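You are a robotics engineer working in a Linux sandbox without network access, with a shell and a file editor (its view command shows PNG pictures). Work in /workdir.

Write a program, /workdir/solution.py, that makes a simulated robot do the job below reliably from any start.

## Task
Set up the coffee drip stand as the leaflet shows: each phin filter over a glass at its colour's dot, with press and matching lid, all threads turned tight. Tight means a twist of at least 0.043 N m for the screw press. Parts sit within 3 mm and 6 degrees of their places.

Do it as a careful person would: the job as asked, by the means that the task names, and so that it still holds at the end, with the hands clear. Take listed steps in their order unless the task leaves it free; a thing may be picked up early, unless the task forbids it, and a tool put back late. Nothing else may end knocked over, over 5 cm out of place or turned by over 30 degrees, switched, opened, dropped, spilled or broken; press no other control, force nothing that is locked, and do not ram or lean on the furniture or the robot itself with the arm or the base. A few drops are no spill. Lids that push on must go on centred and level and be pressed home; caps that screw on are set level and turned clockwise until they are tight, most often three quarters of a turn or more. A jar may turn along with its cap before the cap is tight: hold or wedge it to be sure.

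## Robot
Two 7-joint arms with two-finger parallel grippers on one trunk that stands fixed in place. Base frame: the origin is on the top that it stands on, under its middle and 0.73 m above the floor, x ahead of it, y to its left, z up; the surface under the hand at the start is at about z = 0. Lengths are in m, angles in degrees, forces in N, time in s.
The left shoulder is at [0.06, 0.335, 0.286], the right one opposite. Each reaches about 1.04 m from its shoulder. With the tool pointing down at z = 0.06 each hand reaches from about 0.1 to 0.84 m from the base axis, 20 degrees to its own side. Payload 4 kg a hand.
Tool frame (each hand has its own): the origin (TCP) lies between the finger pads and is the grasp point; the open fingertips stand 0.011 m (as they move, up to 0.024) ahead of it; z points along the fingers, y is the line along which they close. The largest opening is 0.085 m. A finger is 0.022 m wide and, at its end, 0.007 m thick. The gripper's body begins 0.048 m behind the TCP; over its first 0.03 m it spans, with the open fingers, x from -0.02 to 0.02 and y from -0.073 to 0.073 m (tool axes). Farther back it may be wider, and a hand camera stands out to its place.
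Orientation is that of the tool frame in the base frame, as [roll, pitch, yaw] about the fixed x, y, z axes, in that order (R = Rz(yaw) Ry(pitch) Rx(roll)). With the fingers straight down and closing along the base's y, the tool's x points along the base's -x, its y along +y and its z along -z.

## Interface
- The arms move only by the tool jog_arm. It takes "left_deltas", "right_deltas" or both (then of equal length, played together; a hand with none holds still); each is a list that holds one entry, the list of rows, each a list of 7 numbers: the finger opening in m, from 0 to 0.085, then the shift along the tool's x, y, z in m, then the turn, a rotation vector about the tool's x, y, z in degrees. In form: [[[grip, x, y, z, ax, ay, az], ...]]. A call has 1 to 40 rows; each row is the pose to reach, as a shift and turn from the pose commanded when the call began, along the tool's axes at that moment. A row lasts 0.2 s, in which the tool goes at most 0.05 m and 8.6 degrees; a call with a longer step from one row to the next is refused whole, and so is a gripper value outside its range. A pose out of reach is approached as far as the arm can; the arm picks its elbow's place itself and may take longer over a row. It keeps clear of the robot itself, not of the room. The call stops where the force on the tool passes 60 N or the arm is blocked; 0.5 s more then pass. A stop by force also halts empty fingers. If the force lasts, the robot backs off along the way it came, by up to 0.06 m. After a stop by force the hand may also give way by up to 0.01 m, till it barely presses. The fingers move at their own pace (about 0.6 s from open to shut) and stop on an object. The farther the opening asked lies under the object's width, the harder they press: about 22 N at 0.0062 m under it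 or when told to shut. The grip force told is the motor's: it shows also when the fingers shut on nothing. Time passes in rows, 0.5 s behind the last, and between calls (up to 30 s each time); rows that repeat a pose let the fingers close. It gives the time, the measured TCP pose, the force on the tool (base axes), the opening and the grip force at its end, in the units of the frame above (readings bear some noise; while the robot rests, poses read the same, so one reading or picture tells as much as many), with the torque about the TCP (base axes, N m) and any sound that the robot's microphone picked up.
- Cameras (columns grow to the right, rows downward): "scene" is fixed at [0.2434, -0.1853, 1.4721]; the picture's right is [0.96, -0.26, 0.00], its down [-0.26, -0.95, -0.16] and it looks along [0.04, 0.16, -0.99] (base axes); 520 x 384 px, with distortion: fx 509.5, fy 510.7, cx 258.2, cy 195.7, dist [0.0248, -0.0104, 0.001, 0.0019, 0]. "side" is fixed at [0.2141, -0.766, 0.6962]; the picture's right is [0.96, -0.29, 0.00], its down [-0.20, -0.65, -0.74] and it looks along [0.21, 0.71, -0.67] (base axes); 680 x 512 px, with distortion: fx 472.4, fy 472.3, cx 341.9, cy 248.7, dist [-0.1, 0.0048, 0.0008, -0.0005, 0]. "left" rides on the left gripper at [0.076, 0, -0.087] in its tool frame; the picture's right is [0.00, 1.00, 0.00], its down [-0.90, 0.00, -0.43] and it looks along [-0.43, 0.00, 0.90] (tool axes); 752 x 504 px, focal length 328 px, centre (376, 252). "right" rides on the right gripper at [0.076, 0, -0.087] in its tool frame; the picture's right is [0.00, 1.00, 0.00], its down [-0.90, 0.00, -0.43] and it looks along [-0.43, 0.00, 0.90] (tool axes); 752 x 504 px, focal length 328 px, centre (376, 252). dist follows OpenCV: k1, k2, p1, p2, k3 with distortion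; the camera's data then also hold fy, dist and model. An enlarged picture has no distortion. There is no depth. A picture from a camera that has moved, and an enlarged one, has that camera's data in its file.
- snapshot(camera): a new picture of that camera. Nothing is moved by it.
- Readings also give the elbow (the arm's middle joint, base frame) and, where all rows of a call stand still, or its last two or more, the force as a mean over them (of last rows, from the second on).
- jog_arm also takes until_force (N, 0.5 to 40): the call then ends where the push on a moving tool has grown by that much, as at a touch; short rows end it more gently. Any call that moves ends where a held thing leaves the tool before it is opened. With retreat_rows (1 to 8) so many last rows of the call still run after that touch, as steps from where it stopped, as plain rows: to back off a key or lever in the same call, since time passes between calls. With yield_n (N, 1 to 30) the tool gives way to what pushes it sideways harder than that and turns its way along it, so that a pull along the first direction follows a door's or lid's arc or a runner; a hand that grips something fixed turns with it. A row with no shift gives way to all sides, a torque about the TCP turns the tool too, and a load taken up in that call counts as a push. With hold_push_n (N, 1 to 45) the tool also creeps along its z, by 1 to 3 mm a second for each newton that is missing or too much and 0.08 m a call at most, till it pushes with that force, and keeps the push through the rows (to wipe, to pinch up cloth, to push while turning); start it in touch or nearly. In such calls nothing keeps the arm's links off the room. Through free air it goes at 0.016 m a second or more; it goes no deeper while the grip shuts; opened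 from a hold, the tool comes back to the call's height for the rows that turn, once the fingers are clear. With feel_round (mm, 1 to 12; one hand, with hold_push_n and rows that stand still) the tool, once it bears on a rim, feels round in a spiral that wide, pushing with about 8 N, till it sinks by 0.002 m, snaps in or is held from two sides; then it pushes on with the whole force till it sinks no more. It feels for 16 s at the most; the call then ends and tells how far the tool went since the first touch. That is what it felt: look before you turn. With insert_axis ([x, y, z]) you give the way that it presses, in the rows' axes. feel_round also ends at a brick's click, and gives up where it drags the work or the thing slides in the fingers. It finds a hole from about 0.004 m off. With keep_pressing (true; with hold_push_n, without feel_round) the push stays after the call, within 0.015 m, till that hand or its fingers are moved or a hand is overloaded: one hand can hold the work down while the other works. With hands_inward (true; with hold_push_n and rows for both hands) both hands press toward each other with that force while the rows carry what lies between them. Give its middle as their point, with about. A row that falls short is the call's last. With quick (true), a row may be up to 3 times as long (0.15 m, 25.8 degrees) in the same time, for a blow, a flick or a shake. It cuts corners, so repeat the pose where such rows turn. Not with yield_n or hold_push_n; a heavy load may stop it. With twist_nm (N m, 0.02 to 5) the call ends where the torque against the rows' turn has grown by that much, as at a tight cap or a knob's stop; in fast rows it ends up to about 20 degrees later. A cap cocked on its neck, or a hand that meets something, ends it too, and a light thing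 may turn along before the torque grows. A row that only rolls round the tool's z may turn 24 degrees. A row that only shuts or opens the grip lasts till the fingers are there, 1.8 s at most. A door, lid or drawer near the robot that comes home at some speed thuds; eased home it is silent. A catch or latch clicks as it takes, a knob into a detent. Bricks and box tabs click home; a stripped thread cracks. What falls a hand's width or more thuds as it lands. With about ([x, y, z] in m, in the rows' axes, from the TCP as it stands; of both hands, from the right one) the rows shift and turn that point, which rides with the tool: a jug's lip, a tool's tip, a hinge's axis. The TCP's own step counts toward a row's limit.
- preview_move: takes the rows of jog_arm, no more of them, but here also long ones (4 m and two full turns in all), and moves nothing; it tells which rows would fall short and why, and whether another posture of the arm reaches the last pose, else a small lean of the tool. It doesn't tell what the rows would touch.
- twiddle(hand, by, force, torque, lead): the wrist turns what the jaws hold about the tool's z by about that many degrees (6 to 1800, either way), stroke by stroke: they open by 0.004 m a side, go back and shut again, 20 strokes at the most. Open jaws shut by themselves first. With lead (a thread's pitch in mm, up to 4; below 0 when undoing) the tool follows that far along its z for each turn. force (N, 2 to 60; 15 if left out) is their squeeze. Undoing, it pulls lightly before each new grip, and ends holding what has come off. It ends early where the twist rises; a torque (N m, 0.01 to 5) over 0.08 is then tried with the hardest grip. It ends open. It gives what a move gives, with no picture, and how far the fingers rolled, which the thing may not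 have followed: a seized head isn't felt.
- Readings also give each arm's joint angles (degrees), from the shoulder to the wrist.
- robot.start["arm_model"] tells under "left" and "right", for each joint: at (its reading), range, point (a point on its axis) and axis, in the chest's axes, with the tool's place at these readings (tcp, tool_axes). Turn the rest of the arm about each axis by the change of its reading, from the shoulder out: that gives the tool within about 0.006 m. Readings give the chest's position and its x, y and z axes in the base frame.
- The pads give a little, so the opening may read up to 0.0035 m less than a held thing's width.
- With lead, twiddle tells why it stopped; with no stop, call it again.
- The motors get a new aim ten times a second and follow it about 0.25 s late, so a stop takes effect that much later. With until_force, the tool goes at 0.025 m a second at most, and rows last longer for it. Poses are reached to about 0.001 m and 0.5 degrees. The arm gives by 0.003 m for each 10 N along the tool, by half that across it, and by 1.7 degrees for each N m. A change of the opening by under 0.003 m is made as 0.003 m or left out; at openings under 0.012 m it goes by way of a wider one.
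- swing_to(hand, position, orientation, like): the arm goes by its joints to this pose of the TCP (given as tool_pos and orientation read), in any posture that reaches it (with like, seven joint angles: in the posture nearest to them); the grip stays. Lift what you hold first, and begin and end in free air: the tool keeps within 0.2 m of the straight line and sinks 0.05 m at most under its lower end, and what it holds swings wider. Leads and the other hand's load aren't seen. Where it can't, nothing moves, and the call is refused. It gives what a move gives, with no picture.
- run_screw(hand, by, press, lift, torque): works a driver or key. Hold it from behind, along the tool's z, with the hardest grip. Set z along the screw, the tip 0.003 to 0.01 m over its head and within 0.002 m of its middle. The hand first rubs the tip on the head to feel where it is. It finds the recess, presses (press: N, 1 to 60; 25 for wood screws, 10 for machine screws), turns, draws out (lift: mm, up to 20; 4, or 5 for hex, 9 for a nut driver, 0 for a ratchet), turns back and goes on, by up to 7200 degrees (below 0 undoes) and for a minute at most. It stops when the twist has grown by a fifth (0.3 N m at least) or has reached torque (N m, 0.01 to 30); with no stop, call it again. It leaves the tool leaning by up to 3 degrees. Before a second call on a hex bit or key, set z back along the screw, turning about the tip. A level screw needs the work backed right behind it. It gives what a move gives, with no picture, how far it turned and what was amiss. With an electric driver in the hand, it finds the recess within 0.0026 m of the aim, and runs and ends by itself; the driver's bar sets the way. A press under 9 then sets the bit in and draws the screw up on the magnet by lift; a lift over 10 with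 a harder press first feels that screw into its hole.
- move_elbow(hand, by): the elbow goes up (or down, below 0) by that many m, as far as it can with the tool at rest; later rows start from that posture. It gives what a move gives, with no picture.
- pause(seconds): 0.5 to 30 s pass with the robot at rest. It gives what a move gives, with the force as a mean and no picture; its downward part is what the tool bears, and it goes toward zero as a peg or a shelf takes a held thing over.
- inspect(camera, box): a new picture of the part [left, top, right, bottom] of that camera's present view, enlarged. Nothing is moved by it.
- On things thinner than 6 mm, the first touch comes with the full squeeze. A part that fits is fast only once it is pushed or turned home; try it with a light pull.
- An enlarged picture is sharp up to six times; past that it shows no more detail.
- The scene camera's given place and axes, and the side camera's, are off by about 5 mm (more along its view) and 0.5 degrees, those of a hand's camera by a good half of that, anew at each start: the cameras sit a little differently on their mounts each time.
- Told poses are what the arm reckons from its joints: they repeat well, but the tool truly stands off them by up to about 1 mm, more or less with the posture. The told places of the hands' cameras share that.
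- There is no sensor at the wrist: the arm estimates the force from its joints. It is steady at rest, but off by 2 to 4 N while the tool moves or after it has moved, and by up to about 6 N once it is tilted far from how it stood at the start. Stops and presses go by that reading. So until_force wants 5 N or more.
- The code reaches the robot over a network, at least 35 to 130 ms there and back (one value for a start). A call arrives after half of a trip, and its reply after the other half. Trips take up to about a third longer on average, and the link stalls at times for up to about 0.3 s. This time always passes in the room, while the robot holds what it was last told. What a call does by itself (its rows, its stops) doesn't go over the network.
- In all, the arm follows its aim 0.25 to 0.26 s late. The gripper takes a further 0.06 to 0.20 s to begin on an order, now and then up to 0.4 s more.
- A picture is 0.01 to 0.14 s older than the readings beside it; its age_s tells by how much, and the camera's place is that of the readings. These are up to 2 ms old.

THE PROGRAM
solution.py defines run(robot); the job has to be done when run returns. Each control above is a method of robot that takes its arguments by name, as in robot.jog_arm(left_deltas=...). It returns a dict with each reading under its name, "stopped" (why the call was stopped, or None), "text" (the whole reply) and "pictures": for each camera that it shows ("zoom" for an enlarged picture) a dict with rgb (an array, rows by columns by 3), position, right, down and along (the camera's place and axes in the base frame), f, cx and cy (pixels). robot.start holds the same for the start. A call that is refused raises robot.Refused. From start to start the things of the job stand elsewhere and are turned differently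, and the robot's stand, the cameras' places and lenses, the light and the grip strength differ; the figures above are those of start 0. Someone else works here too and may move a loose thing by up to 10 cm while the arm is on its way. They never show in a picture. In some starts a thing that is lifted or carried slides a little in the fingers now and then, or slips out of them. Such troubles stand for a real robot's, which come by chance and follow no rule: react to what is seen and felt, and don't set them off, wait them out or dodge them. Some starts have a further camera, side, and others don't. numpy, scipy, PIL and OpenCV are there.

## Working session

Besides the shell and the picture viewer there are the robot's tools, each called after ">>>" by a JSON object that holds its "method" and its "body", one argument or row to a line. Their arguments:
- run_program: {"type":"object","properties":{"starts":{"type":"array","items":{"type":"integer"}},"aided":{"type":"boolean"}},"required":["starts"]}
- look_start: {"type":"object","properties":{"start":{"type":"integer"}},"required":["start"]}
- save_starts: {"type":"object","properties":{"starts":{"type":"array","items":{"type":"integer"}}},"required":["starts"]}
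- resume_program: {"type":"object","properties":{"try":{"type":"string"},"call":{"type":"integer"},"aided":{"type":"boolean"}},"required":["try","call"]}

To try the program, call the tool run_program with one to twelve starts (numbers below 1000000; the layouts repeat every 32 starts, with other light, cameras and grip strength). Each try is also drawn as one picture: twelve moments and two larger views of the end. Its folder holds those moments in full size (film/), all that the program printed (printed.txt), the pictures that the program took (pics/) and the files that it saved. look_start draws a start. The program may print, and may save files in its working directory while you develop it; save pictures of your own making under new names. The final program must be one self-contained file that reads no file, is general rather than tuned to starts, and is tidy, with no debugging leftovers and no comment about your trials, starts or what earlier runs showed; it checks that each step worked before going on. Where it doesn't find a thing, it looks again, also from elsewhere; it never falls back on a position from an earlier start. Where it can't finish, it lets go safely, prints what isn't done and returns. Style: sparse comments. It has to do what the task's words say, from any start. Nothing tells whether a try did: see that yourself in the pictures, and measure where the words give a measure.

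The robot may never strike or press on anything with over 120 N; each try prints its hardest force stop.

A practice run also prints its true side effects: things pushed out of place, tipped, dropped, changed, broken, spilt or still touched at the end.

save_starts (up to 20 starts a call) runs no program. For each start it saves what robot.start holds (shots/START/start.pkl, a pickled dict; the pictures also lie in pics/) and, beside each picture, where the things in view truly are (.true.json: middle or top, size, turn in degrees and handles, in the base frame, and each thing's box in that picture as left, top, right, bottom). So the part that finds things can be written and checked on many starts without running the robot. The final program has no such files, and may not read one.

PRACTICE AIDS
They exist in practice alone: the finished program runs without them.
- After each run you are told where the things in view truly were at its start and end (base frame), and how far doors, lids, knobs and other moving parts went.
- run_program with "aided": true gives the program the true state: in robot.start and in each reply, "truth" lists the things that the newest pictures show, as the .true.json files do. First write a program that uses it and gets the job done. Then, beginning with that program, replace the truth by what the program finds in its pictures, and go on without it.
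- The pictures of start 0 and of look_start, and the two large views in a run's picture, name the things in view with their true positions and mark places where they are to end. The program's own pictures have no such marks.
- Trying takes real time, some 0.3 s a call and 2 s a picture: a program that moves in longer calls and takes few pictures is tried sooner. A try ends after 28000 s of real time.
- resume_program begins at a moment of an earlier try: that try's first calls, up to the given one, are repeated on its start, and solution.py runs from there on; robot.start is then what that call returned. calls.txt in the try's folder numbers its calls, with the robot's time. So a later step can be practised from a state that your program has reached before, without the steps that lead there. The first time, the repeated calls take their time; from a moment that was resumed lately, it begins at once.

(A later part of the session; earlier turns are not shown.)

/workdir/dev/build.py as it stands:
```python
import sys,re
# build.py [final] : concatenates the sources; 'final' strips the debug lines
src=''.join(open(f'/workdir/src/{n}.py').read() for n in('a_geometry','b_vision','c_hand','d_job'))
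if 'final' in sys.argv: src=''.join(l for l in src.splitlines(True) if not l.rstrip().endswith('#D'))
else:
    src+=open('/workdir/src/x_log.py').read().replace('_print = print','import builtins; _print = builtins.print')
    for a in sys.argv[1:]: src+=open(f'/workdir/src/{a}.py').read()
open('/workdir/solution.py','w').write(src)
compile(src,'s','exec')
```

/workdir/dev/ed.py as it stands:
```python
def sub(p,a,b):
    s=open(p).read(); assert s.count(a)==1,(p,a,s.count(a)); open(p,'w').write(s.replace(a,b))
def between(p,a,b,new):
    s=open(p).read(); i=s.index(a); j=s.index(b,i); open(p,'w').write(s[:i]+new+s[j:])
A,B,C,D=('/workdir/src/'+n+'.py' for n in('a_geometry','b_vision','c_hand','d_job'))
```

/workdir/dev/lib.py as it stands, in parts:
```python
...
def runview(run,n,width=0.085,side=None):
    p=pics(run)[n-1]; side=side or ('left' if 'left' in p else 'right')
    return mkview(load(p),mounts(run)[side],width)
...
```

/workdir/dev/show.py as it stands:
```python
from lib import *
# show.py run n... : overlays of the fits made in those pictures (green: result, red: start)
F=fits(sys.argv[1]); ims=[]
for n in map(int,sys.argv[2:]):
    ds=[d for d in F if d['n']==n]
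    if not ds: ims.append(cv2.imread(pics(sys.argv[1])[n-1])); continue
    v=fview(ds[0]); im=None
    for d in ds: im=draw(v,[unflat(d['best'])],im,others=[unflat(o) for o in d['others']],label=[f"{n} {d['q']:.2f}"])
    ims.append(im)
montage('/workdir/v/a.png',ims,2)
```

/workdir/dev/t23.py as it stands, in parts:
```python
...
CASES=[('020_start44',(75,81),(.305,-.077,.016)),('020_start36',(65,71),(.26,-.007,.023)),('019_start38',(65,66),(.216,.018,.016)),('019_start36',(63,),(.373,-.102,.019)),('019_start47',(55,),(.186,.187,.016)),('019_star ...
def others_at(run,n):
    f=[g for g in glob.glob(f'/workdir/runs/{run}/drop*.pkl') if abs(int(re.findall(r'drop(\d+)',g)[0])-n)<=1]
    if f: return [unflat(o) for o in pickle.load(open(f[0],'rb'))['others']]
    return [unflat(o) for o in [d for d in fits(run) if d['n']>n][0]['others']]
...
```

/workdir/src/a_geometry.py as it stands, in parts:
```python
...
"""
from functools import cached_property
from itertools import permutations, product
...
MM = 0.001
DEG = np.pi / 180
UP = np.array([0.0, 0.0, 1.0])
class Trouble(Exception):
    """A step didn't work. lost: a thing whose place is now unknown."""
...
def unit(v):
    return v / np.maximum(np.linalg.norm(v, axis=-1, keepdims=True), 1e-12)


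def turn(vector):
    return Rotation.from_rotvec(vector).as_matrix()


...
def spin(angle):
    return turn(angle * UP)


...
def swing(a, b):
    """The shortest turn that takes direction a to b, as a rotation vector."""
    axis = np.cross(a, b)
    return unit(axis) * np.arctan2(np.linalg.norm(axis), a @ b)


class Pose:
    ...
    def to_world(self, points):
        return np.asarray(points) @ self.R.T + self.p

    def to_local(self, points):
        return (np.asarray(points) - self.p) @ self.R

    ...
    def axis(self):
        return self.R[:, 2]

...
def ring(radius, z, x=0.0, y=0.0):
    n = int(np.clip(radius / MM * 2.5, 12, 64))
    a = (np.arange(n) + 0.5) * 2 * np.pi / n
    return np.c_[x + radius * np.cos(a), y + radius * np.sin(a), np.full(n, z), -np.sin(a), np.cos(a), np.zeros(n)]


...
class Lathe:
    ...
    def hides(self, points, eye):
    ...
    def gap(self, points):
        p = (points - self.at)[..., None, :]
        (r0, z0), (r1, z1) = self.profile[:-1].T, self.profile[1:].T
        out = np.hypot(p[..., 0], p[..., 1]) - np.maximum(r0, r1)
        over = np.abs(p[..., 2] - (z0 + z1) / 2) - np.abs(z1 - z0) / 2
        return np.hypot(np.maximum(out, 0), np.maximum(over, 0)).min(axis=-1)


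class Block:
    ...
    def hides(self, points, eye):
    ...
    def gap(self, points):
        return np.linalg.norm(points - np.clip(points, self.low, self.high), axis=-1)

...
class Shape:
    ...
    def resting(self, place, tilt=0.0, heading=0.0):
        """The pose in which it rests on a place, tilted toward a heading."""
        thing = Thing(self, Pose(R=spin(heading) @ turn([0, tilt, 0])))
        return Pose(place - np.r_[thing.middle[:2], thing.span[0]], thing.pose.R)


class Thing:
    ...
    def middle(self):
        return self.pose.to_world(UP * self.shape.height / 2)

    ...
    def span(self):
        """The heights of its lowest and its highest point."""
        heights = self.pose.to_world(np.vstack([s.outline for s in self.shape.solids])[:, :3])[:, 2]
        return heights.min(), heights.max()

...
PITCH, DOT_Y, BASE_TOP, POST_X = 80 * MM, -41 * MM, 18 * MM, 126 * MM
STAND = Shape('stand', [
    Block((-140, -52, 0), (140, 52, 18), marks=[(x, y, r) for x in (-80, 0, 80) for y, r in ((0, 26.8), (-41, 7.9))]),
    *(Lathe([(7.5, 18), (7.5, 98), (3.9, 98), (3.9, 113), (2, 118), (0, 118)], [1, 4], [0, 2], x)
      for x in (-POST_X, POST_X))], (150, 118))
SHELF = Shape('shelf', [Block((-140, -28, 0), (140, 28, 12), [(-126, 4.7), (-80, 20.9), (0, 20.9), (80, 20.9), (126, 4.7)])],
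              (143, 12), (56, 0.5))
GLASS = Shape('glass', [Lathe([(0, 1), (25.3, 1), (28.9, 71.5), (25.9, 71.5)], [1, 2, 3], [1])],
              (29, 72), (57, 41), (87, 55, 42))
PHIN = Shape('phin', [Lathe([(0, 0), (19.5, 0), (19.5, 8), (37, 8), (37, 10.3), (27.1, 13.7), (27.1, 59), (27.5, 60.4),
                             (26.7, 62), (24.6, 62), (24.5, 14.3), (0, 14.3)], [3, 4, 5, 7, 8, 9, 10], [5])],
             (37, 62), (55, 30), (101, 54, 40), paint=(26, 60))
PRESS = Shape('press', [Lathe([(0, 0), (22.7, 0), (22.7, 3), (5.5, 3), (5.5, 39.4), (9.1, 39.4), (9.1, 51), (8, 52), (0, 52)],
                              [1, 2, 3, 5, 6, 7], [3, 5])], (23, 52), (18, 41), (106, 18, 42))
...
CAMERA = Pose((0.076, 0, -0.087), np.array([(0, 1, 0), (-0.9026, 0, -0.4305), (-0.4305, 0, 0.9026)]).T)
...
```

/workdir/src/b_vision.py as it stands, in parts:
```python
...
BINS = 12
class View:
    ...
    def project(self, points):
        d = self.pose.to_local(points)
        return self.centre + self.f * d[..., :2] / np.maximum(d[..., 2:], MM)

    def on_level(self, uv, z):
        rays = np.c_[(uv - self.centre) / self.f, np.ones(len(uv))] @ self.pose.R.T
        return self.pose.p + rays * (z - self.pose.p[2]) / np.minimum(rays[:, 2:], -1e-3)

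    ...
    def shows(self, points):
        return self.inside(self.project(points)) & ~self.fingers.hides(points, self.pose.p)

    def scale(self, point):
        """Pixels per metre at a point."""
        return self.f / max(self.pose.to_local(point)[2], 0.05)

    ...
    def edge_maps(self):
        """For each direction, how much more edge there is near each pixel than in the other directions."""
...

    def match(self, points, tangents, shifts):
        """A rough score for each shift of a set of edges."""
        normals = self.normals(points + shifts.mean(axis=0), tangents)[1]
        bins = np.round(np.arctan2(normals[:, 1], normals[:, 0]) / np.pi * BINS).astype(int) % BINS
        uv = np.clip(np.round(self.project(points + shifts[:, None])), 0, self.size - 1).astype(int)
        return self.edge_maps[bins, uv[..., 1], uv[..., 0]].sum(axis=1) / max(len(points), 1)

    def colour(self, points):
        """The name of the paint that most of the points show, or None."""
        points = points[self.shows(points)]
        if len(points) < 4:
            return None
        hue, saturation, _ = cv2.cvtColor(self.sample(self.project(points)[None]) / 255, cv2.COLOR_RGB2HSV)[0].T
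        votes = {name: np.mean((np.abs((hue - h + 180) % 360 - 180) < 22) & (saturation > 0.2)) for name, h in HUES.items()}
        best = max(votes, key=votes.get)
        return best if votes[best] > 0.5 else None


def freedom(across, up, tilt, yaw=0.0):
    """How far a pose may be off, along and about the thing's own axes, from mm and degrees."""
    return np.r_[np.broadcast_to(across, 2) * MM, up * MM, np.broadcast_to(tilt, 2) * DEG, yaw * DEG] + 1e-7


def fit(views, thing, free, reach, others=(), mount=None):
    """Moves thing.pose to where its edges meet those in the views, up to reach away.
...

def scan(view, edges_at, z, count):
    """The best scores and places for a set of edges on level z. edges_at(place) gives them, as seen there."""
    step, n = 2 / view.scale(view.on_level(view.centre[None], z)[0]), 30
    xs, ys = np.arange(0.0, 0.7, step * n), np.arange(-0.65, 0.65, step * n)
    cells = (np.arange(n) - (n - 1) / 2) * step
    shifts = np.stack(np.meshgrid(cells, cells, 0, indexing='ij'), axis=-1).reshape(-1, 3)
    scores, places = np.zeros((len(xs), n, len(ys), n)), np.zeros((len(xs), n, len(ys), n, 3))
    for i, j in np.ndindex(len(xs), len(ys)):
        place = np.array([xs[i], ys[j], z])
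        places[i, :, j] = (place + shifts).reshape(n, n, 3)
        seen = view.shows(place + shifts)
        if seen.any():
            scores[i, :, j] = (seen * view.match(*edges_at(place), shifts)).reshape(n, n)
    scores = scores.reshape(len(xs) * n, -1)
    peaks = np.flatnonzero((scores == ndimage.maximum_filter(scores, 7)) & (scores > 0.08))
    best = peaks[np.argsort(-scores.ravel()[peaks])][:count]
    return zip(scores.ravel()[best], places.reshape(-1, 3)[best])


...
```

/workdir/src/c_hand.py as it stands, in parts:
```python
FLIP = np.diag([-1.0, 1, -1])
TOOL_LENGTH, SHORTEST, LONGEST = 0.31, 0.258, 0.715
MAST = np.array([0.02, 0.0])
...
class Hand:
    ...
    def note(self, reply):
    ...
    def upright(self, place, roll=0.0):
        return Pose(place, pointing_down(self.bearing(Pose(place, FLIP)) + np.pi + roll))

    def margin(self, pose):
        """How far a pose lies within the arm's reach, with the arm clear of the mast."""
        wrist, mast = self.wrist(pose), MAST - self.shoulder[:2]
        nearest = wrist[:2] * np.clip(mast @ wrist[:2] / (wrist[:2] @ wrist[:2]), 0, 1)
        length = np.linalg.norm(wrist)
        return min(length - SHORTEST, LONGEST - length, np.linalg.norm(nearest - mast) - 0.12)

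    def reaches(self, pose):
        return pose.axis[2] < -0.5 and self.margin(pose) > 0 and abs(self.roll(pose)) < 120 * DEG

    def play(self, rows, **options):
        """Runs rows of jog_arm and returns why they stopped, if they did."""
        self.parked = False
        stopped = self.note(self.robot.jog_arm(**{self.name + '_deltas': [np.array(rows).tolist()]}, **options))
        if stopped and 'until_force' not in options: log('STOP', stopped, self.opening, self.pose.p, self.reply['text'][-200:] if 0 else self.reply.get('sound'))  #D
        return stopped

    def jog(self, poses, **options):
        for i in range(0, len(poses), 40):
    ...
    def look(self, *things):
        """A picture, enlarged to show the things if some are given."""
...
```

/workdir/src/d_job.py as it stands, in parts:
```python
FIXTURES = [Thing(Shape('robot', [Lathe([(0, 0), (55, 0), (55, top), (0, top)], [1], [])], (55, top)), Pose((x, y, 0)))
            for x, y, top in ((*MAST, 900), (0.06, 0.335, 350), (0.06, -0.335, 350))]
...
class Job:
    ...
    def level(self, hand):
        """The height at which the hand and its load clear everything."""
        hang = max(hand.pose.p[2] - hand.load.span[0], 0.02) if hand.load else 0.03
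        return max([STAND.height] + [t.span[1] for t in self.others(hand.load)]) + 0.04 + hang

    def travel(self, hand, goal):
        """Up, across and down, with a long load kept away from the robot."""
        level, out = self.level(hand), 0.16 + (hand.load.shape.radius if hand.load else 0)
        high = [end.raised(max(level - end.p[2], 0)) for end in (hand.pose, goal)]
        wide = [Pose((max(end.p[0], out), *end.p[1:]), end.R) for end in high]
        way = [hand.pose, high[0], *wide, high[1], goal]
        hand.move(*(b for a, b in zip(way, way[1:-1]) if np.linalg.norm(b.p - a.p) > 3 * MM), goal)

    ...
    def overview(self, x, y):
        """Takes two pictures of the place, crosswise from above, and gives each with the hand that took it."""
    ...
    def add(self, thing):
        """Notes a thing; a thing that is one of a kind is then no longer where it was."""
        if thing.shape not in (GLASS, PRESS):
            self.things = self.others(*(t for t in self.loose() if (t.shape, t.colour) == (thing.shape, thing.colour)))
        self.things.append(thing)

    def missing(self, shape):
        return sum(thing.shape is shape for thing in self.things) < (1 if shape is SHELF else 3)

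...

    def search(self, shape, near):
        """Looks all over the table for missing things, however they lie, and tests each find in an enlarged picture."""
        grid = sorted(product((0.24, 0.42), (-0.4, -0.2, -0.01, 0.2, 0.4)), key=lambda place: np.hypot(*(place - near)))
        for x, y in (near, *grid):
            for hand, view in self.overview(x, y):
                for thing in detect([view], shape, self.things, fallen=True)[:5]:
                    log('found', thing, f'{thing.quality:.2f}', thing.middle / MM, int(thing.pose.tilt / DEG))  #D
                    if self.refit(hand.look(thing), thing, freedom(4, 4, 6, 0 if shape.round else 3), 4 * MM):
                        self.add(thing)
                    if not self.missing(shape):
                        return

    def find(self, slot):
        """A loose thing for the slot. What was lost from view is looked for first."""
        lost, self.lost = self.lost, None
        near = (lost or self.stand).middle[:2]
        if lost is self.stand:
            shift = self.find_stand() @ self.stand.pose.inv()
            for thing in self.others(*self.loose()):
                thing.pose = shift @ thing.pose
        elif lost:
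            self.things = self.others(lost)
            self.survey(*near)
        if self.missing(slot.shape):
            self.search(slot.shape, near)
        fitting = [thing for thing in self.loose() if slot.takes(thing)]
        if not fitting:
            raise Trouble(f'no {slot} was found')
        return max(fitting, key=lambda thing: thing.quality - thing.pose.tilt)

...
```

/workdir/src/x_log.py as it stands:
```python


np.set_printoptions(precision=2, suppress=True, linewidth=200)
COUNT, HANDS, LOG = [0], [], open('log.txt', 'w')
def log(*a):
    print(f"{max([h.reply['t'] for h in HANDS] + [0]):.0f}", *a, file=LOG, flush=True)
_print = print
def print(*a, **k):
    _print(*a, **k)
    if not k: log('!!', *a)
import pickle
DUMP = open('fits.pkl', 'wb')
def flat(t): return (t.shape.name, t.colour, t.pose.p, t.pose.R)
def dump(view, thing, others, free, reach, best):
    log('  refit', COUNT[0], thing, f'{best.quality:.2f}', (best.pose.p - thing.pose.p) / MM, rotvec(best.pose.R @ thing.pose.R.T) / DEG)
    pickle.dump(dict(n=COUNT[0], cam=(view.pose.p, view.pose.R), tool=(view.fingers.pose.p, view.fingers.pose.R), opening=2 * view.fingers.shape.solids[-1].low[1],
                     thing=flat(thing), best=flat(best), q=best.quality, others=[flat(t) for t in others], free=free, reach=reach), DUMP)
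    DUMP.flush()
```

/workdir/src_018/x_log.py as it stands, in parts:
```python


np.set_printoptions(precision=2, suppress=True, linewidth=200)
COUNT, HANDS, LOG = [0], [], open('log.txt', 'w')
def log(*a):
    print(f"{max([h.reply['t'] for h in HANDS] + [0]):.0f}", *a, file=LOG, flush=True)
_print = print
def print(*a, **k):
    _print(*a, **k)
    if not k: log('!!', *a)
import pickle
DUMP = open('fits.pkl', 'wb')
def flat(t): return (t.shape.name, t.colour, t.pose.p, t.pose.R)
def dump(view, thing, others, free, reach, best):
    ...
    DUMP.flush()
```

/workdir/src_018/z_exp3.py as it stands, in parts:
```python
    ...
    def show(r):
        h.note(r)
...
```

```bash
cd /workdir; cp -r src src_020; python3 - <<'EOF'
import sys; sys.path.insert(0,'dev')
from ed import *
between(B,"    def match(self, points, tangents, shifts):","    def colour(self, points):",'''    def match(self, parts, shifts):
        """A rough score for each shift of some sets of edges, all of which have to show."""
        scores = np.ones(len(shifts))
        for points, tangents in parts:
            normals = self.normals(points + shifts.mean(axis=0), tangents)[1]
            bins = np.round(np.arctan2(normals[:, 1], normals[:, 0]) / np.pi * BINS).astype(int) % BINS
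            uv = np.clip(np.round(self.project(points + shifts[:, None])), 0, self.size - 1).astype(int)
            scores *= np.maximum(self.edge_maps[bins, uv[..., 1], uv[..., 0]].sum(axis=1), 0) / max(len(points), 1)
        return scores ** (1 / len(parts))

''')
s=open(B).read()
s=s[:s.index("def scan(view, edges_at, z, count):")]+'''def scan(view, models, z, count, others=()):
    """The best places on level z, each as a score, a model's number and the place. model(place) gives its edges there."""
    step, n = 2 / view.scale(view.on_level(view.centre[None], z)[0]), 30
    xs, ys = np.arange(0.08, 0.64, step * n), np.arange(-0.6, 0.64, step * n)
    cells = (np.arange(n) - (n - 1) / 2) * step
    shifts = np.stack(np.meshgrid(cells, cells, 0, indexing='ij'), axis=-1).reshape(-1, 3)
    scores, places = np.zeros((len(models), len(xs), n, len(ys), n)), np.zeros((len(xs), n, len(ys), n, 3))
    for i, j in np.ndindex(len(xs), len(ys)):
        place = np.array([xs[i], ys[j], z])
        places[i, :, j] = (place + shifts).reshape(n, n, 3)
        seen = view.shows(place + shifts)
        for other in others:
            seen[seen] = ~other.hides(place + shifts[seen] + 0.012 * UP, view.pose.p)
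        for k, model in enumerate(models if seen.any() else ()):
            scores[k, i, :, j] = (seen * view.match(model(place), shifts)).reshape(n, n)
    scores, places = scores.reshape(len(models), len(xs) * n, -1), places.reshape(len(xs) * n, -1, 3)
    peaks = np.argwhere((scores == ndimage.maximum_filter(scores, (1, 7, 7))) & (scores > 0.08))
    best = []
    for k, i, j in sorted(peaks, key=lambda peak: -scores[tuple(peak)]):
        if sum(np.linalg.norm(places[i, j] - place) < 15 * MM for *_, place in best) < 2:
            best.append((scores[k, i, j], k, places[i, j]))
        if len(best) == count:
            break
    return best


def boards(view, shape, radius, y, levels):
    """Rough poses of a board, the best first, from pairs of its three rings."""
    def circle(place):
        edges = ring(radius, 0)
        return [(edges[:, :3] + place, edges[:, 3:])]

    places = [place for z in levels for *_, place in scan(view, [circle], z, 24 if len(levels) == 1 else 12)]
    poses = []
    for a, b in permutations(places, 2):
        (dx, dy, dz), length = b - a, np.linalg.norm(b - a)
        for first, steps in ((-1, 1), (0, 1), (-1, 2)):
            if abs(length - steps * PITCH) < 4 * MM * steps and abs(dz) < 0.6 * length:
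                pair = Pose((a + b) / 2, spin(np.arctan2(dy, dx)) @ turn([0, -np.arcsin(dz / length), 0]))
                poses.append(pair @ Pose((-(first + steps / 2) * PITCH, -y, -shape.solids[0].high[2])))
    return sorted(poses, key=lambda pose: -view.match([Thing(shape, pose).edges(view.pose.p)], np.zeros((1, 3)))[0])


def upright_poses(view, shape):
    """Rough poses for a shape that stands on the table or a tray, the best first."""
    if shape is STAND:
        return boards(view, shape, 8 * MM, DOT_Y, [BASE_TOP])
    if shape is SHELF:
        return boards(view, shape, 21 * MM, 0, [23 * MM])
    found = scan(view, [lambda place: [Thing(shape, Pose(place)).edges(view.pose.p)]], 4 * MM, 10)
    return [Pose(place) for *_, place in found]


def fallen_poses(view, shape, others):
    """Rough poses for a shape that may lie anywhere and anyhow."""
    def thirds(pose, place):
        thing = Thing(shape, Pose(place) @ pose)
        points, tangents = thing.edges(view.pose.p)
        part = np.clip(thing.pose.to_local(points)[:, 2] / shape.height * 3, 0, 2).astype(int)
        return [(points[part == k], tangents[part == k]) for k in range(3) if (part == k).sum() > 3]

    if shape is SHELF:
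        return boards(view, shape, 21 * MM, 0, np.arange(12, 135, 13) * MM)[:20]
    opaque, poses = [other for other in others if other.shape is not GLASS], []
    for levels, tilt, step, count in (((3,), shape.lying, 12, 8), ((3,), 25 * DEG, 45, 3), ((4, 20, 105, 130, 160), 0, 360, 4)):
        ways = [shape.resting(np.zeros(3), tilt, heading * DEG) for heading in range(0, 360, step)]
        models = [partial(thirds, way) for way in ways]
        found = [peak for z in levels for peak in scan(view, models, z * MM, count, opaque)]
        poses += [Pose(place) @ ways[k] for _, k, place in sorted(found, key=lambda peak: -peak[0])[:count]]
    return poses


def read_colour(view, thing):
    if thing.shape.paint:
        thing.colour = view.colour(thing.pose.to_world(ring(*np.array(thing.shape.paint) * MM)[:, :3]))


def convincing(thing):
    return thing.quality > (0.5 if thing.shape in (GLASS, PRESS) else 0.66) and (thing.colour or not thing.shape.paint)


def detect(views, shape, others=()):
    """Upright things of a shape that all the views show, the best match first."""
    free = {STAND: freedom(4, 5, 0.7, 3), SHELF: freedom(6, 8, (8, 4), 3)}.get(shape, freedom(3, 4, 3))
    found = []
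    for view in views:
        tries = 10
        for pose in upright_poses(view, shape):
            thing = Thing(shape, pose)
            known = [*others, *(t for t in found if t.quality > 0.7)]
            if any(other.gap(thing.middle) == 0 for other in known) or not all(v.shows(thing.middle[None])[0] for v in views):
                continue
            fit([view], thing, free * [1, 1, 0.1, 1, 1, 1], 4 * MM if shape.round else 8 * MM, others)
            thing.quality = fit(views, thing, free, 6 * MM, others)
            read_colour(view, thing)
            if convincing(thing):
                found.append(thing)
            tries -= 1
            if not tries:
                break
    kept = []
    for thing in sorted(found, key=lambda t: -t.quality):
        near = kept + [other for other in others if shape.round and other.shape.round]
        if all(np.linalg.norm(thing.middle - other.middle) > 1.2 * shape.radius for other in near):
            kept.append(thing)
    return kept
'''
open(B,'w').write(s)
sub(A,"from functools import cached_property","from functools import cached_property, partial")
EOF
cat > dev/t25.py <<'EOF'
from lib import *
from t23 import CASES,others_at
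for run,ns,P in CASES[int(sys.argv[1])::2]:
    for n in ns:
        v=runview(run,n); O=others_at(run,n); t0=time.time()
        poses=fallen_poses(v,PRESS,O); out=[]
        for k,p in enumerate(poses):
            t=Thing(PRESS,p); d0=np.linalg.norm(t.middle[:2]-P[:2])
            q=fit([v],t,freedom(3,4,8),4*MM,O)
            d=np.linalg.norm(t.middle[:2]-P[:2])
            out.append(f"{'*' if d<0.012 else ''}{q:.2f}")
        print(run,n,'%.0fs'%(time.time()-t0),' '.join(out),flush=True)
EOF
cd dev; (python3 t25.py 0 > /tmp/o0 2>&1 & python3 t25.py 1 > /tmp/o1 2>&1; wait); cat /tmp/o0 /tmp/o1
```

```text
020_start44 75 23s *0.50 0.48 0.38 0.38 *0.58 0.30 0.32 0.43 0.33 0.51 0.27 0.40 0.45 0.40 0.26
020_start44 81 21s 0.49 0.56 *0.66 0.40 *0.65 0.45 0.44 0.39 0.59 0.65 0.60 0.41 0.35 0.43 0.30
019_start38 65 20s *0.64 *0.53 0.43 0.40 0.38 0.57 0.41 0.58 0.70 0.53 0.24 0.79 0.77 0.84 0.15
019_start38 66 18s 0.44 0.44 0.20 0.33 *0.58 0.54 0.40 0.39 0.63 0.46 0.46 0.84 0.79 0.48 0.34
019_start47 55 17s 0.41 0.40 0.48 0.44 *0.49 0.42 0.41 0.45 0.65 0.63 0.28 0.45 0.35 0.39 0.57
019_start44 56 23s 0.49 0.54 0.52 0.52 0.39 0.08 0.18 0.50 0.67 0.34 0.41 0.73 0.31 0.56 0.34
019_start44 57 16s *0.73 *0.73 0.52 0.41 0.48 0.31 0.51 0.24 0.44 0.60 0.53 0.70 0.73 0.80 0.33
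020_start36 65 21s *0.75 0.43 *0.52 0.24 0.29 0.23 0.41 0.29 0.58 0.60 *0.33 0.49 0.88 0.73 0.27
020_start36 71 20s 0.57 0.45 0.40 0.48 0.54 0.54 0.44 0.40 0.29 0.37 0.00 0.49 0.37 0.37 0.37
019_start36 63 24s 0.33 0.46 0.31 0.42 0.45 0.51 *0.68 0.40 0.53 0.50 0.36 0.76 0.76 0.24 0.43
019_start48 54 20s *0.79 0.44 *0.80 0.42 0.34 0.38 0.33 0.32 0.31 0.35 0.33 0.67 0.74 0.36 0.43
019_start48 55 19s *0.68 0.44 0.51 0.54 0.39 0.41 0.38 0.42 0.30 0.43 0.40 0.35 0.29 0.24 0.40
```

```bash
cd /workdir; python3 - <<'EOF'
import sys; sys.path.insert(0,'dev')
from ed import *
between(D,"    def search(self, shape, near):","    def find(self, slot):",'''    def plausible(self, thing):
        """Whether a find may be a missing thing: of a missing colour, on the table and not within a known thing."""
        shape = thing.shape
        if shape.paint and thing.colour in (None, *(t.colour for t in self.things if t.shape is shape)):
            return False
        solid = [t for t in self.things if not (shape is PRESS and t.shape is PHIN)]
        return thing.span[0] > -8 * MM and all(t.gap(thing.middle) > 0 for t in solid + FIXTURES)

    def confirm(self, hand, thing, first, free):
        """Whether a picture from another side agrees with the first one."""
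        def worth(pose):
            eye = (pose @ CAMERA).p
            parallax = np.linalg.norm(swing(unit(first.pose.p - thing.middle), unit(eye - thing.middle)))
            return len(thing.edges(eye, self.things)[0]) * min(parallax, 20 * DEG)

        (x, y, _), aside = thing.middle, (-0.06, 0, 0.06)
        poses = [hand.upright((max(x + dx, 0.2), y + dy, max(self.level(hand), thing.span[1] + 0.1)), roll * DEG)
                 for dx, dy, roll in product(aside, aside, (-90, 0, 90))]
        poses = [pose for pose in poses if hand.reaches(pose)]
        if not poses:
            return False
        self.travel(hand, max(poses, key=worth))
        views = [first, hand.look(thing)]
        for reach in (8 * MM, 3 * MM):
            fit(views, thing, free, reach, self.things)
        thing.quality = min(fit([view], Thing(thing.shape, thing.pose), free / 6, 2 * MM, self.things) for view in views)
        dump(views[1], thing, self.things, free, 0, thing)  #D
        return convincing(thing) and self.plausible(thing)

    def search(self, shape, near):
        """Looks all over the table for missing things, however they lie."""
        free = freedom(4, 4, 7, 0 if shape.round else 3)
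        grid = sorted(product((0.24, 0.42), (-0.4, -0.2, -0.01, 0.2, 0.4)), key=lambda place: np.hypot(*(place - near)))
        for x, y in (near, *grid):
            for hand, view in self.overview(x, y):
                finds = []
                for pose in fallen_poses(view, shape, self.things):
                    thing = Thing(shape, pose)
                    thing.quality = fit([view], thing, free, 4 * MM if shape.round else 8 * MM, self.things)
                    read_colour(view, thing)
                    if thing.quality > 0.45 and self.plausible(thing):
                        closer = hand.look(thing)
                        thing.quality = fit([closer], thing, free, 4 * MM, self.things)
                        dump(closer, thing, self.things, free, 0, thing)  #D
                        log('found', thing, f'{thing.quality:.2f}', thing.middle / MM, int(thing.pose.tilt / DEG))  #D
                        finds.append((thing, closer))
                for thing, closer in sorted(finds, key=lambda find: -find[0].quality)[:5]:
                    if thing.quality > 0.45 and self.plausible(thing) and self.confirm(hand, thing, closer, free):
                        log('confirmed', thing, f'{thing.quality:.2f}', thing.middle / MM, int(thing.pose.tilt / DEG))  #D
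                        self.add(thing)
                    if not self.missing(shape):
                        return

''')
sub(C,"TOOL_LENGTH, SHORTEST, LONGEST = 0.31, 0.258, 0.715","UPPER_ARM, FOREARM, TOOL_LENGTH, SHORTEST, LONGEST = 0.421, 0.3145, 0.31, 0.258, 0.715")
between(C,"    def reaches(self, pose):","    def play(",'''    def bend(self, pose):
        """About how far the wrist is bent, with the elbow up."""
        wrist = self.wrist(pose)
        drop = np.arccos((FOREARM ** 2 + wrist @ wrist - UPPER_ARM ** 2) / (2 * FOREARM * np.linalg.norm(wrist)))
        return np.arccos(pose.axis @ turn(drop * unit(np.cross(UP, wrist))) @ unit(wrist))

    def reaches(self, pose):
        return (pose.axis[2] < -0.5 and self.margin(pose) > 0 and abs(self.roll(pose)) < 120 * DEG
                and self.bend(pose) < 103 * DEG)

''')
sub(C,'''        stopped = self.note(self.robot.jog_arm(**{self.name + '_deltas': [np.array(rows).tolist()]}, **options))
''','''        try:
            stopped = self.note(self.robot.jog_arm(**{self.name + '_deltas': [np.array(rows).tolist()]}, **options))
        except self.robot.Refused as refusal:
            raise Trouble(f'a move was refused: {refusal}')
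''')
EOF
python3 dev/build.py z_noscrew z_drop
```

```text
(no output)
```

>>> {"method": "run_program", "body": {
  "starts": [36,44,47,38]
}}

```text
start 36: the program ran to its end; ended at 755 s after 439 calls; force stops 0; side effects: none; picture: runs/021_start36/film.png
truly, at the start (base frame, m): drip stand middle [0.286, 0.088, 0.059], turned 38.0 degrees; filter shelf middle [0.296, -0.338, 0.021], turned 3.0 degrees; drip glass middle [0.187, -0.166, 0.042], turned -87.0 degrees; gold phin middle [0.321, 0.336, 0.037], turned -89.0 degrees; gold phin lid middle [0.426, 0.468, 0.025], turned -89.0 degrees; drip glass middle [0.287, -0.161, 0.042], turned -87.0 degrees; red phin middle [0.428, 0.338, 0.037], turned -89.0 degrees; red phin lid middle [0.212, 0.463, 0.025], turned -89.0 degrees; drip glass middle [0.387, -0.155, 0.042], turned -87.0 degrees; blue phin middle [0.214, 0.333, 0.037], turned -89.0 degrees; blue phin lid middle [0.319, 0.466, 0.025], turned -89.0 degrees; screw press middle [0.192, -0.253, 0.032], turned -87.0 degrees; screw press middle [0.292, -0.248, 0.032], turned -87.0 degrees; screw press middle [0.392, -0.242, 0.032], turned -87.0 degrees; table chilli sauce bottle flip cap middle [0.38, 0.75, 0.177], turned to -0.0 degrees (shut 0.0, open 150.0); phin tray middle [0.32, 0.421, 0.007], turned -89.0 degrees
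truly, at the end (base frame, m): drip stand middle [0.286, 0.088, 0.059], turned 38.0 degrees; filter shelf middle [0.285, 0.089, 0.104], turned 38.0 degrees; drip glass middle [0.285, 0.087, 0.049], turned -64.0 degrees; gold phin middle [0.222, 0.039, 0.131], turned -173.0 degrees; gold phin lid middle [0.426, 0.468, 0.025], turned -89.0 degrees; drip glass middle [0.349, 0.138, 0.049], turned -76.0 degrees; red phin middle [0.285, 0.088, 0.131], turned -94.0 degrees; red phin lid middle [0.212, 0.463, 0.025], turned -89.0 degrees; drip glass middle [0.222, 0.039, 0.049], turned -45.0 degrees; blue phin middle [0.348, 0.138, 0.131], turned -109.0 degrees; blue phin lid middle [0.319, 0.466, 0.025], turned -89.0 degrees; screw press middle [0.221, -0.1, 0.02], turned 168.0 degrees; screw press middle [0.222, 0.039, 0.155], turned -37.0 degrees; screw press middle [0.285, 0.088, 0.155], turned -25.0 degrees; table chilli sauce bottle flip cap middle [0.38, 0.75, 0.177], turned to -0.0 degrees (shut 0.0, open 150.0); phin tray middle [0.32, 0.421, 0.007], turned -89.0 degrees
truly, parts that move: table chilli sauce bottle flip cap turns from 0 (shut) to 150 (open) degrees: -0 at the start, -0 to -0 on the way, -0 at the end
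Trouble: the shelf slipped out of the fingers.
Trouble: the shelf slipped out of the fingers.
Trouble: the press is not between the fingers.
Trouble: the press slipped out of the fingers.
Trouble: something is in the way of the grasp on the press.
Trouble: something is in the way of the grasp on the press.
Trouble: something is in the way of the grasp on the press.
Trouble: something is in the way of the grasp on the press.
Trouble: something is in the way of the grasp on the press.
Trouble: something is in the way of the grasp on the press.
Not done: press at the blue dot, lid at the gold dot, lid at the red dot, lid at the blue dot.

start 44: the program ran to its end; ended at 2620 s after 1028 calls; force stops 0; side effects: none; picture: runs/021_start44/film.png
truly, at the start (base frame, m): drip stand middle [0.335, 0.064, 0.059], turned 172.0 degrees; filter shelf middle [0.346, -0.405, 0.021], turned 177.0 degrees; drip glass middle [0.26, -0.194, 0.042], turned -92.0 degrees; gold phin middle [0.371, 0.281, 0.037], turned -94.0 degrees; gold phin lid middle [0.486, 0.404, 0.025], turned -94.0 degrees; drip glass middle [0.36, -0.198, 0.042], turned -92.0 degrees; red phin middle [0.477, 0.274, 0.037], turned -94.0 degrees; red phin lid middle [0.273, 0.418, 0.025], turned -94.0 degrees; drip glass middle [0.46, -0.202, 0.042], turned -92.0 degrees; blue phin middle [0.264, 0.289, 0.037], turned -94.0 degrees; blue phin lid middle [0.379, 0.411, 0.025], turned -94.0 degrees; screw press middle [0.256, -0.281, 0.032], turned -92.0 degrees; screw press middle [0.356, -0.285, 0.032], turned -92.0 degrees; screw press middle [0.456, -0.289, 0.032], turned -92.0 degrees; table chilli sauce bottle flip cap middle [0.43, 0.699, 0.177], turned to -0.0 degrees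 (shut 0.0, open 150.0); table chilli sauce bottle middle [0.43, 0.7, 0.091], turned 20.0 degrees
truly, at the end (base frame, m): drip stand middle [0.344, 0.133, 0.059], turned -175.0 degrees; filter shelf middle [0.344, 0.133, 0.104], turned -175.0 degrees; drip glass middle [0.264, 0.126, 0.049], turned -95.0 degrees; gold phin middle [0.424, 0.14, 0.131], turned -109.0 degrees; gold phin lid middle [0.486, 0.404, 0.025], turned -94.0 degrees; drip glass middle [0.343, 0.133, 0.049], turned -73.0 degrees; red phin middle [0.343, 0.134, 0.131], turned -128.0 degrees; red phin lid middle [0.273, 0.418, 0.025], turned -94.0 degrees; drip glass middle [0.423, 0.14, 0.049], turned -80.0 degrees; blue phin middle [0.265, 0.126, 0.131], turned -102.0 degrees; blue phin lid middle [0.379, 0.411, 0.025], turned -94.0 degrees; screw press middle [0.343, 0.134, 0.155], turned -43.0 degrees; screw press middle [0.317, 0.072, 0.023], turned 25.0 degrees; screw press middle [0.424, 0.14, 0.155], turned -42.0 degrees; table chilli sauce bottle flip cap middle [0.43, 0.699, 0.177], turned to -0.0 degrees (shut 0.0, open 150.0); table chilli sauce bottle middle [0.43, 0.7, 0.091], turned 20.0 degrees
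truly, parts that move: table chilli sauce bottle flip cap turns from 0 (shut) to 150 (open) degrees: -0 at the start, -0 to -0 on the way, -0 at the end
Trouble: the pictures of the stand do not agree.
Trouble: the press slipped out of the fingers.
Trouble: the press slipped out of the fingers.
Trouble: no grasp reaches the press.
Trouble: no grasp reaches the press.
Trouble: no press at the blue dot was found.
Trouble: no grasp reaches the press.
Trouble: no press at the blue dot was found.
Trouble: no grasp reaches the press.
Not done: press at the blue dot, lid at the gold dot, lid at the red dot, lid at the blue dot.

start 47: the program ran to its end; ended at 4223 s after 1650 calls; force stops 0; side effects: none; picture: runs/021_start47/film.png
truly, at the start (base frame, m): drip stand middle [0.237, 0.076, 0.059], turned -110.0 degrees; filter shelf middle [0.292, -0.34, 0.021], turned 1.0 degrees; drip glass middle [0.189, -0.164, 0.042], turned -89.0 degrees; gold phin middle [0.305, 0.354, 0.037], turned -90.0 degrees; gold phin lid middle [0.412, 0.484, 0.025], turned -90.0 degrees; drip glass middle [0.288, -0.162, 0.042], turned -89.0 degrees; red phin middle [0.412, 0.354, 0.037], turned -90.0 degrees; red phin lid middle [0.198, 0.484, 0.025], turned -90.0 degrees; drip glass middle [0.388, -0.16, 0.042], turned -89.0 degrees; blue phin middle [0.198, 0.354, 0.037], turned -90.0 degrees; blue phin lid middle [0.305, 0.484, 0.025], turned -90.0 degrees; screw press middle [0.19, -0.25, 0.032], turned -89.0 degrees; screw press middle [0.29, -0.249, 0.032], turned -89.0 degrees; screw press middle [0.39, -0.247, 0.032], turned -89.0 degrees; table chilli sauce bottle flip cap middle [0.38, 0.749, 0.177], turned to -0.0 degrees (shut 0.0, open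 150.0); drip stand leaflet middle [0.649, -0.077, 0.133], turned -88.0 degrees
truly, at the end (base frame, m): drip stand middle [0.237, 0.076, 0.059], turned -110.0 degrees; filter shelf middle [0.237, 0.076, 0.104], turned 70.0 degrees; drip glass middle [0.237, 0.076, 0.049], turned -57.0 degrees; gold phin middle [0.266, 0.151, 0.131], turned -138.0 degrees; gold phin lid middle [0.412, 0.484, 0.025], turned -90.0 degrees; drip glass middle [0.209, 0.0, 0.049], turned -50.0 degrees; red phin middle [0.237, 0.076, 0.131], turned -163.0 degrees; red phin lid middle [0.198, 0.484, 0.025], turned -90.0 degrees; drip glass middle [0.264, 0.15, 0.049], turned -50.0 degrees; blue phin middle [0.208, 0.001, 0.131], turned -145.0 degrees; blue phin lid middle [0.305, 0.484, 0.025], turned -90.0 degrees; screw press middle [0.266, 0.151, 0.155], turned -85.0 degrees; screw press middle [0.237, 0.076, 0.155], turned -86.0 degrees; screw press middle [0.29, -0.023, 0.026], turned -166.0 degrees; phin tray middle [0.305, 0.439, 0.007], turned -90.0 degrees; table chilli sauce bottle middle [0.38, 0.75, 0.091], turned 20.0 degrees
truly, parts that move: table chilli sauce bottle flip cap turns from 0 (shut) to 150 (open) degrees: -0 at the start, -0 to -0 on the way, -0 at the end
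Trouble: the shelf slipped out of the fingers.
Trouble: the press slipped out of the fingers.
Trouble: the press is no longer there.
Trouble: no press at the blue dot was found.
Trouble: no press at the blue dot was found.
Trouble: no press at the blue dot was found.
Trouble: no press at the blue dot was found.
Trouble: no press at the blue dot was found.
Not done: press at the blue dot, lid at the gold dot, lid at the red dot, lid at the blue dot.

start 38: the program ran to its end; ended at 4014 s after 740 calls; force stops 0; side effects: none; picture: runs/021_start38/film.png
truly, at the start (base frame, m): drip stand middle [0.325, 0.145, 0.059], turned -167.0 degrees; filter shelf middle [0.318, -0.435, 0.02], turned -159.0 degrees; drip glass middle [0.254, -0.201, 0.042], turned -91.0 degrees; gold phin middle [0.355, 0.304, 0.037], turned -90.0 degrees; gold phin lid middle [0.462, 0.434, 0.025], turned -90.0 degrees; drip glass middle [0.354, -0.202, 0.042], turned -91.0 degrees; red phin middle [0.494, 0.296, 0.037], turned 25.0 degrees; red phin lid middle [0.248, 0.434, 0.025], turned -90.0 degrees; drip glass middle [0.454, -0.204, 0.042], turned -91.0 degrees; blue phin middle [0.248, 0.304, 0.037], turned -90.0 degrees; blue phin lid middle [0.355, 0.434, 0.025], turned -90.0 degrees; screw press middle [0.253, -0.288, 0.032], turned -91.0 degrees; screw press middle [0.353, -0.289, 0.032], turned -91.0 degrees; screw press middle [0.453, -0.291, 0.032], turned -91.0 degrees; table chilli sauce bottle flip cap middle [0.43, 0.699, 0.177], turned to -0.0 degrees (shut 0.0, open 150.0); table chilli sauce bottle middle [0.43, 0.7, 0.091], turned 20.0 degrees
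truly, at the end (base frame, m): drip stand middle [0.325, 0.145, 0.059], turned -167.0 degrees; filter shelf middle [0.326, 0.144, 0.104], turned -167.0 degrees; drip glass middle [0.247, 0.127, 0.049], turned -73.0 degrees; gold phin middle [0.379, 0.233, 0.043], turned -122.0 degrees; gold phin lid middle [0.462, 0.434, 0.025], turned -90.0 degrees; drip glass middle [0.325, 0.145, 0.049], turned -69.0 degrees; red phin middle [0.494, 0.296, 0.037], turned 25.0 degrees; red phin lid middle [0.248, 0.434, 0.025], turned -90.0 degrees; drip glass middle [0.404, 0.162, 0.049], turned -59.0 degrees; blue phin middle [0.248, 0.304, 0.037], turned -90.0 degrees; blue phin lid middle [0.355, 0.434, 0.025], turned -90.0 degrees; screw press middle [0.253, -0.288, 0.032], turned -91.0 degrees; screw press middle [0.353, -0.289, 0.032], turned -91.0 degrees; screw press middle [0.453, -0.291, 0.032], turned -91.0 degrees; table chilli sauce bottle flip cap middle [0.43, 0.699, 0.177], turned to -0.0 degrees (shut 0.0, open 150.0); table chilli sauce bottle middle [0.43, 0.7, 0.091], turned 20.0 degrees
truly, parts that move: table chilli sauce bottle flip cap turns from 0 (shut) to 150 (open) degrees: -0 at the start, -0 to -0 on the way, -0 at the end
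Trouble: the gold phin slipped out of the fingers.
Trouble: no phin at the gold dot was found.
Trouble: no phin at the gold dot was found.
Trouble: no phin at the gold dot was found.
Trouble: no phin at the gold dot was found.
Trouble: no phin at the gold dot was found.
Not done: phin at the gold dot, phin at the red dot, phin at the blue dot, press at the gold dot, press at the red dot, press at the blue dot, lid at the gold dot, lid at the red dot, lid at the blue dot.
```

```bash
cd /workdir; grep -n "DROP" runs/021_start36/log.txt; tail -n 60 runs/021_start36/log.txt | cut -c1-220; head -12 runs/021_start44/log.txt | cut -c1-200
```

```text
63:188 DROP shelf 4 23
145:384 DROP press 7 11
556 ===== press at the red dot
556 ===== press at the blue dot
563 survey 0.2205718217025284 -0.09895153431704674 ['gold lid 0.98 [425 467   4] 1', 'blue lid 0.93 [318 465   4] 0', 'red lid 0.83 [211 462   5] 0']
568   refit 103 press 0.71 [0. 0. 0.] [0. 0. 0.]
568 found press 0.71 [221.46 -98.33  20.84] 97
568   refit 104 press 0.59 [0. 0. 0.] [0. 0. 0.]
568 found press 0.59 [223.36 -97.6   18.19] 97
568   refit 105 press 0.40 [0. 0. 0.] [0. 0. 0.]
568 found press 0.40 [242.53  17.38 183.44] 6
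590   refit 106 press 0.70 [0. 0. 0.] [0. 0. 0.]
590 confirmed press 0.70 [220.57 -98.57  17.06] 95
590 plan press [220.57 -98.57  17.06] 95 ['10.1 right 80 30', '10.1 right 80 30']
596   refit 107 press 0.80 [ 0.25 -0.5   0.82] [ 0.1  -0.02  0.35]
602 !! Trouble: something is in the way of the grasp on the press.
605 ===== press at the gold dot
605 ===== press at the red dot
605 ===== press at the blue dot
612 survey 0.22097399339985785 -0.0990395401494018 ['gold lid 0.98 [425 467   4] 1', 'blue lid 0.93 [318 465   4] 0', 'red lid 0.83 [211 462   5] 0']
616   refit 111 press 0.59 [0. 0. 0.] [0. 0. 0.]
616 found press 0.59 [219.49 -98.96  20.6 ] 97
616   refit 112 press 0.58 [0. 0. 0.] [0. 0. 0.]
616 found press 0.58 [222.77 -98.05  16.85] 97
616   refit 113 press 0.22 [0. 0. 0.] [0. 0. 0.]
616 found press 0.22 [ 199.35 -125.17   16.26] 102
616   refit 114 press 0.35 [0. 0. 0.] [0. 0. 0.]
616 found press 0.35 [240.81  17.84 180.9 ] 7
638   refit 115 press 0.69 [0. 0. 0.] [0. 0. 0.]
638 confirmed press 0.69 [220.26 -98.95  16.99] 95
638 plan press [220.26 -98.95  16.99] 95 ['11.0 right 81 30', '11.0 right 81 30']
644   refit 116 press 0.79 [ 0.62 -0.12  0.9 ] [-0.08 -0.03  0.16]
651 !! Trouble: something is in the way of the grasp on the press.
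654 ===== press at the gold dot
654 ===== press at the red dot
654 ===== press at the blue dot
660 survey 0.22095183797544057 -0.09906358640505535 ['gold lid 0.98 [425 467   4] 1', 'blue lid 0.93 [318 465   4] 0', 'red lid 0.83 [211 462   5] 0']
665   refit 120 press 0.58 [0. 0. 0.] [0. 0. 0.]
665 found press 0.58 [219.05 -99.23  19.47] 96
665   refit 121 press 0.29 [0. 0. 0.] [0. 0. 0.]
665 found press 0.29 [253.17 -80.61  38.77] 20
665   refit 122 press 0.37 [0. 0. 0.] [0. 0. 0.]
665 found press 0.37 [241.73  16.35 183.56] 6
688   refit 123 press 0.67 [0. 0. 0.] [0. 0. 0.]
688 confirmed press 0.67 [220.44 -99.04  16.74] 95
688 plan press [220.44 -99.04  16.74] 95 ['11.6 right 81 30', '11.6 right 81 30']
694   refit 124 press 0.78 [-0.1  -0.67  1.15] [ 0.01 -0.03  0.29]
700 !! Trouble: something is in the way of the grasp on the press.
702 ===== press at the gold dot
702 ===== press at the red dot
702 ===== press at the blue dot
710 survey 0.2204701327767273 -0.09968519046263274 ['gold lid 0.98 [425 467   4] 1', 'blue lid 0.93 [318 465   4] 0', 'red lid 0.83 [211 462   5] 0']
714   refit 128 press 0.58 [0. 0. 0.] [0. 0. 0.]
714 found press 0.58 [ 217.86 -100.12   21.24] 97
714   refit 129 press 0.36 [0. 0. 0.] [0. 0. 0.]
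714 found press 0.36 [241.4   16.67 181.95] 7
735   refit 130 press 0.67 [0. 0. 0.] [0. 0. 0.]
735 confirmed press 0.67 [220.49 -99.63  17.71] 96
735 plan press [220.49 -99.63  17.71] 96 ['12.0 right 81 30', '12.9 left 66 15']
739   refit 131 press 0.76 [-0.86  0.38  1.13] [-0.43 -0.09  0.22]
745 !! Trouble: something is in the way of the grasp on the press.
755 !! Not done: press at the blue dot, lid at the gold dot, lid at the red dot, lid at the blue dot.
23 stand [(np.float32(0.8562095), array([0.34, 0.07, 0.01])), (np.float32(0.8637675), array([0.34, 0.06, 0.01]))]
39 calibrate left 0.09594568 [26.36 27.53 13.3 ] [ 6.25 -3.76 -2.62] [338.29  72.     0.  ]
39 !! Trouble: the pictures of the stand do not agree.
48 stand [(np.float32(0.89366066), array([0.34, 0.14, 0.01])), (np.float32(0.88819164), array([0.35, 0.13, 0.01]))]
64 calibrate left 0.8415848 [ 1.59 -0.74  6.14] [ 0.33  0.18 -0.17] [343.84 133.42   0.  ]
71 survey 0.35 0.35 ['blue phin 0.82 [263 288   5] 0', 'red phin 0.82 [477 273   4] 0', 'gold phin 0.79 [370 280   3] 1', 'blue lid 1.00 [379 411   4] 0', 'gold lid 0.98 [486 404   4] 1', 'red lid 0.8
100 calibrate right 0.86447316 [-2.7  -0.47  0.81] [ 0.19 -0.1   0.05] [343.4  133.05   0.  ]
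107 survey 0.33 -0.28 ['blue phin 0.82 [263 288   5] 0', 'red phin 0.82 [477 273   4] 0', 'gold phin 0.79 [370 280   3] 1', 'blue lid 1.00 [379 411   4] 0', 'gold lid 0.98 [486 404   4] 1', 'red lid 0
107 ===== glass at the gold dot
107 plan glass [ 458.85 -202.15   41.13] 0 ['0.1 right 0 0', '1.0 right 8 0']
115   refit 24 glass 0.79 [-0.16  0.07  0.61] [0.3  0.06 0.  ]
121   refit 25 glass 0.84 [ 0.07 -0.   -0.08] [ 0.1  -0.06 -0.  ]
```

```bash
cd /workdir/dev; sed -n 140,175p ../runs/021_start36/log.txt | cut -c1-200; python3 show.py 021_start36 106 107
```

```text
373 survey 0.19059971926755723 -0.25335426492061713 ['gold lid 0.98 [425 467   4] 1', 'blue lid 0.93 [318 465   4] 0', 'red lid 0.83 [211 462   5] 0', 'press 0.87 [ 202 -189    1] 0', 'press 0.81 [ 29
373 plan press [ 202.8  -189.69   27.22] 0 ['1.9 right 8 0', '10.5 left 30 0']
377   refit 69 press 0.64 [-0.63 -2.33 -0.  ] [ 0.21 -0.35 -0.  ]
383   refit 70 press 0.64 [-0.06 -0.29  1.22] [ 0.5  -0.03  0.  ]
384   shut 0.0177 [-0.71  0.21  0.18] [ 28.9  23.5 -18.5 142.1  16.5  24.1 -21.1]
384 DROP press 7 11
390 !! Trouble: the press slipped out of the fingers.
391 ===== press at the gold dot
402 survey 0.20851680322333727 0.000648303918576267 ['gold lid 0.98 [425 467   4] 1', 'blue lid 0.93 [318 465   4] 0', 'red lid 0.83 [211 462   5] 0', 'press 0.81 [ 291 -247    3] 0', 'press 0.70 [ 39
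407   refit 74 press 0.29 [0. 0. 0.] [0. 0. 0.]
407 found press 0.29 [ 161.25 -367.4    19.61] 106
407   refit 75 press 0.74 [0. 0. 0.] [0. 0. 0.]
407 found press 0.74 [ 219.1  -100.07   17.92] 96
407   refit 76 press 0.30 [0. 0. 0.] [0. 0. 0.]
407 found press 0.30 [ 137.04 -131.55   13.95] 106
407   refit 77 press 0.79 [0. 0. 0.] [0. 0. 0.]
407 found press 0.79 [ 219.27 -100.     18.26] 96
407   refit 78 press 0.43 [0. 0. 0.] [0. 0. 0.]
407 found press 0.43 [ 292.61 -235.61   32.44] 28
407   refit 79 press 0.39 [0. 0. 0.] [0. 0. 0.]
407 found press 0.39 [ 385.53 -229.62   35.11] 31
407   refit 80 press 0.75 [0. 0. 0.] [0. 0. 0.]
407 found press 0.75 [ 392.86 -241.24   32.87] 0
432   refit 81 press 0.71 [0. 0. 0.] [0. 0. 0.]
432 confirmed press 0.71 [219.86 -99.27  20.54] 96
432 plan press [ 291.77 -248.     29.35] 0 ['1.3 right 0 0', '11.5 left 30 0']
441   refit 82 press 0.67 [-0.47 -0.26  1.5 ] [-0.05 -0.11 -0.  ]
445   refit 83 press 0.80 [ 0.53 -0.12  0.77] [ 0.02 -0.17 -0.  ]
446   shut 0.0177 [ 0.12 -0.05  0.39] [  9.9  21.7 -11.7 140.7  13.6  18.8 -13. ]
450   refit 84 press 0.72 [ 0.37 -0.2   0.76] [-0.32  0.57  0.  ]
450   refit 84 gold phin 0.95 [ 0.34  1.01 -0.  ] [ 0. -0.  0.]
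453   refit 85 press 0.75 [ 0.13  0.17 -0.19] [ 0.36 -0.12  0.  ]
453   refit 85 gold phin 0.89 [ 0.25 -0.02 -0.  ] [-0.  0.  0.]
462   down True [-0.1   0.07  2.71] [0.9 2.9 3. ] [ 37.6  25.3 -40.5 103.2  19.6  58.7 -17.3]
464   refit 86 gold phin 0.88 [ 0.33 -0.79 -0.  ] [-0.  0. -0.]
464   refit 86 press 0.70 [ 0.81 -0.01 -2.12] [ 0.6  -0.14 -0.  ]
```

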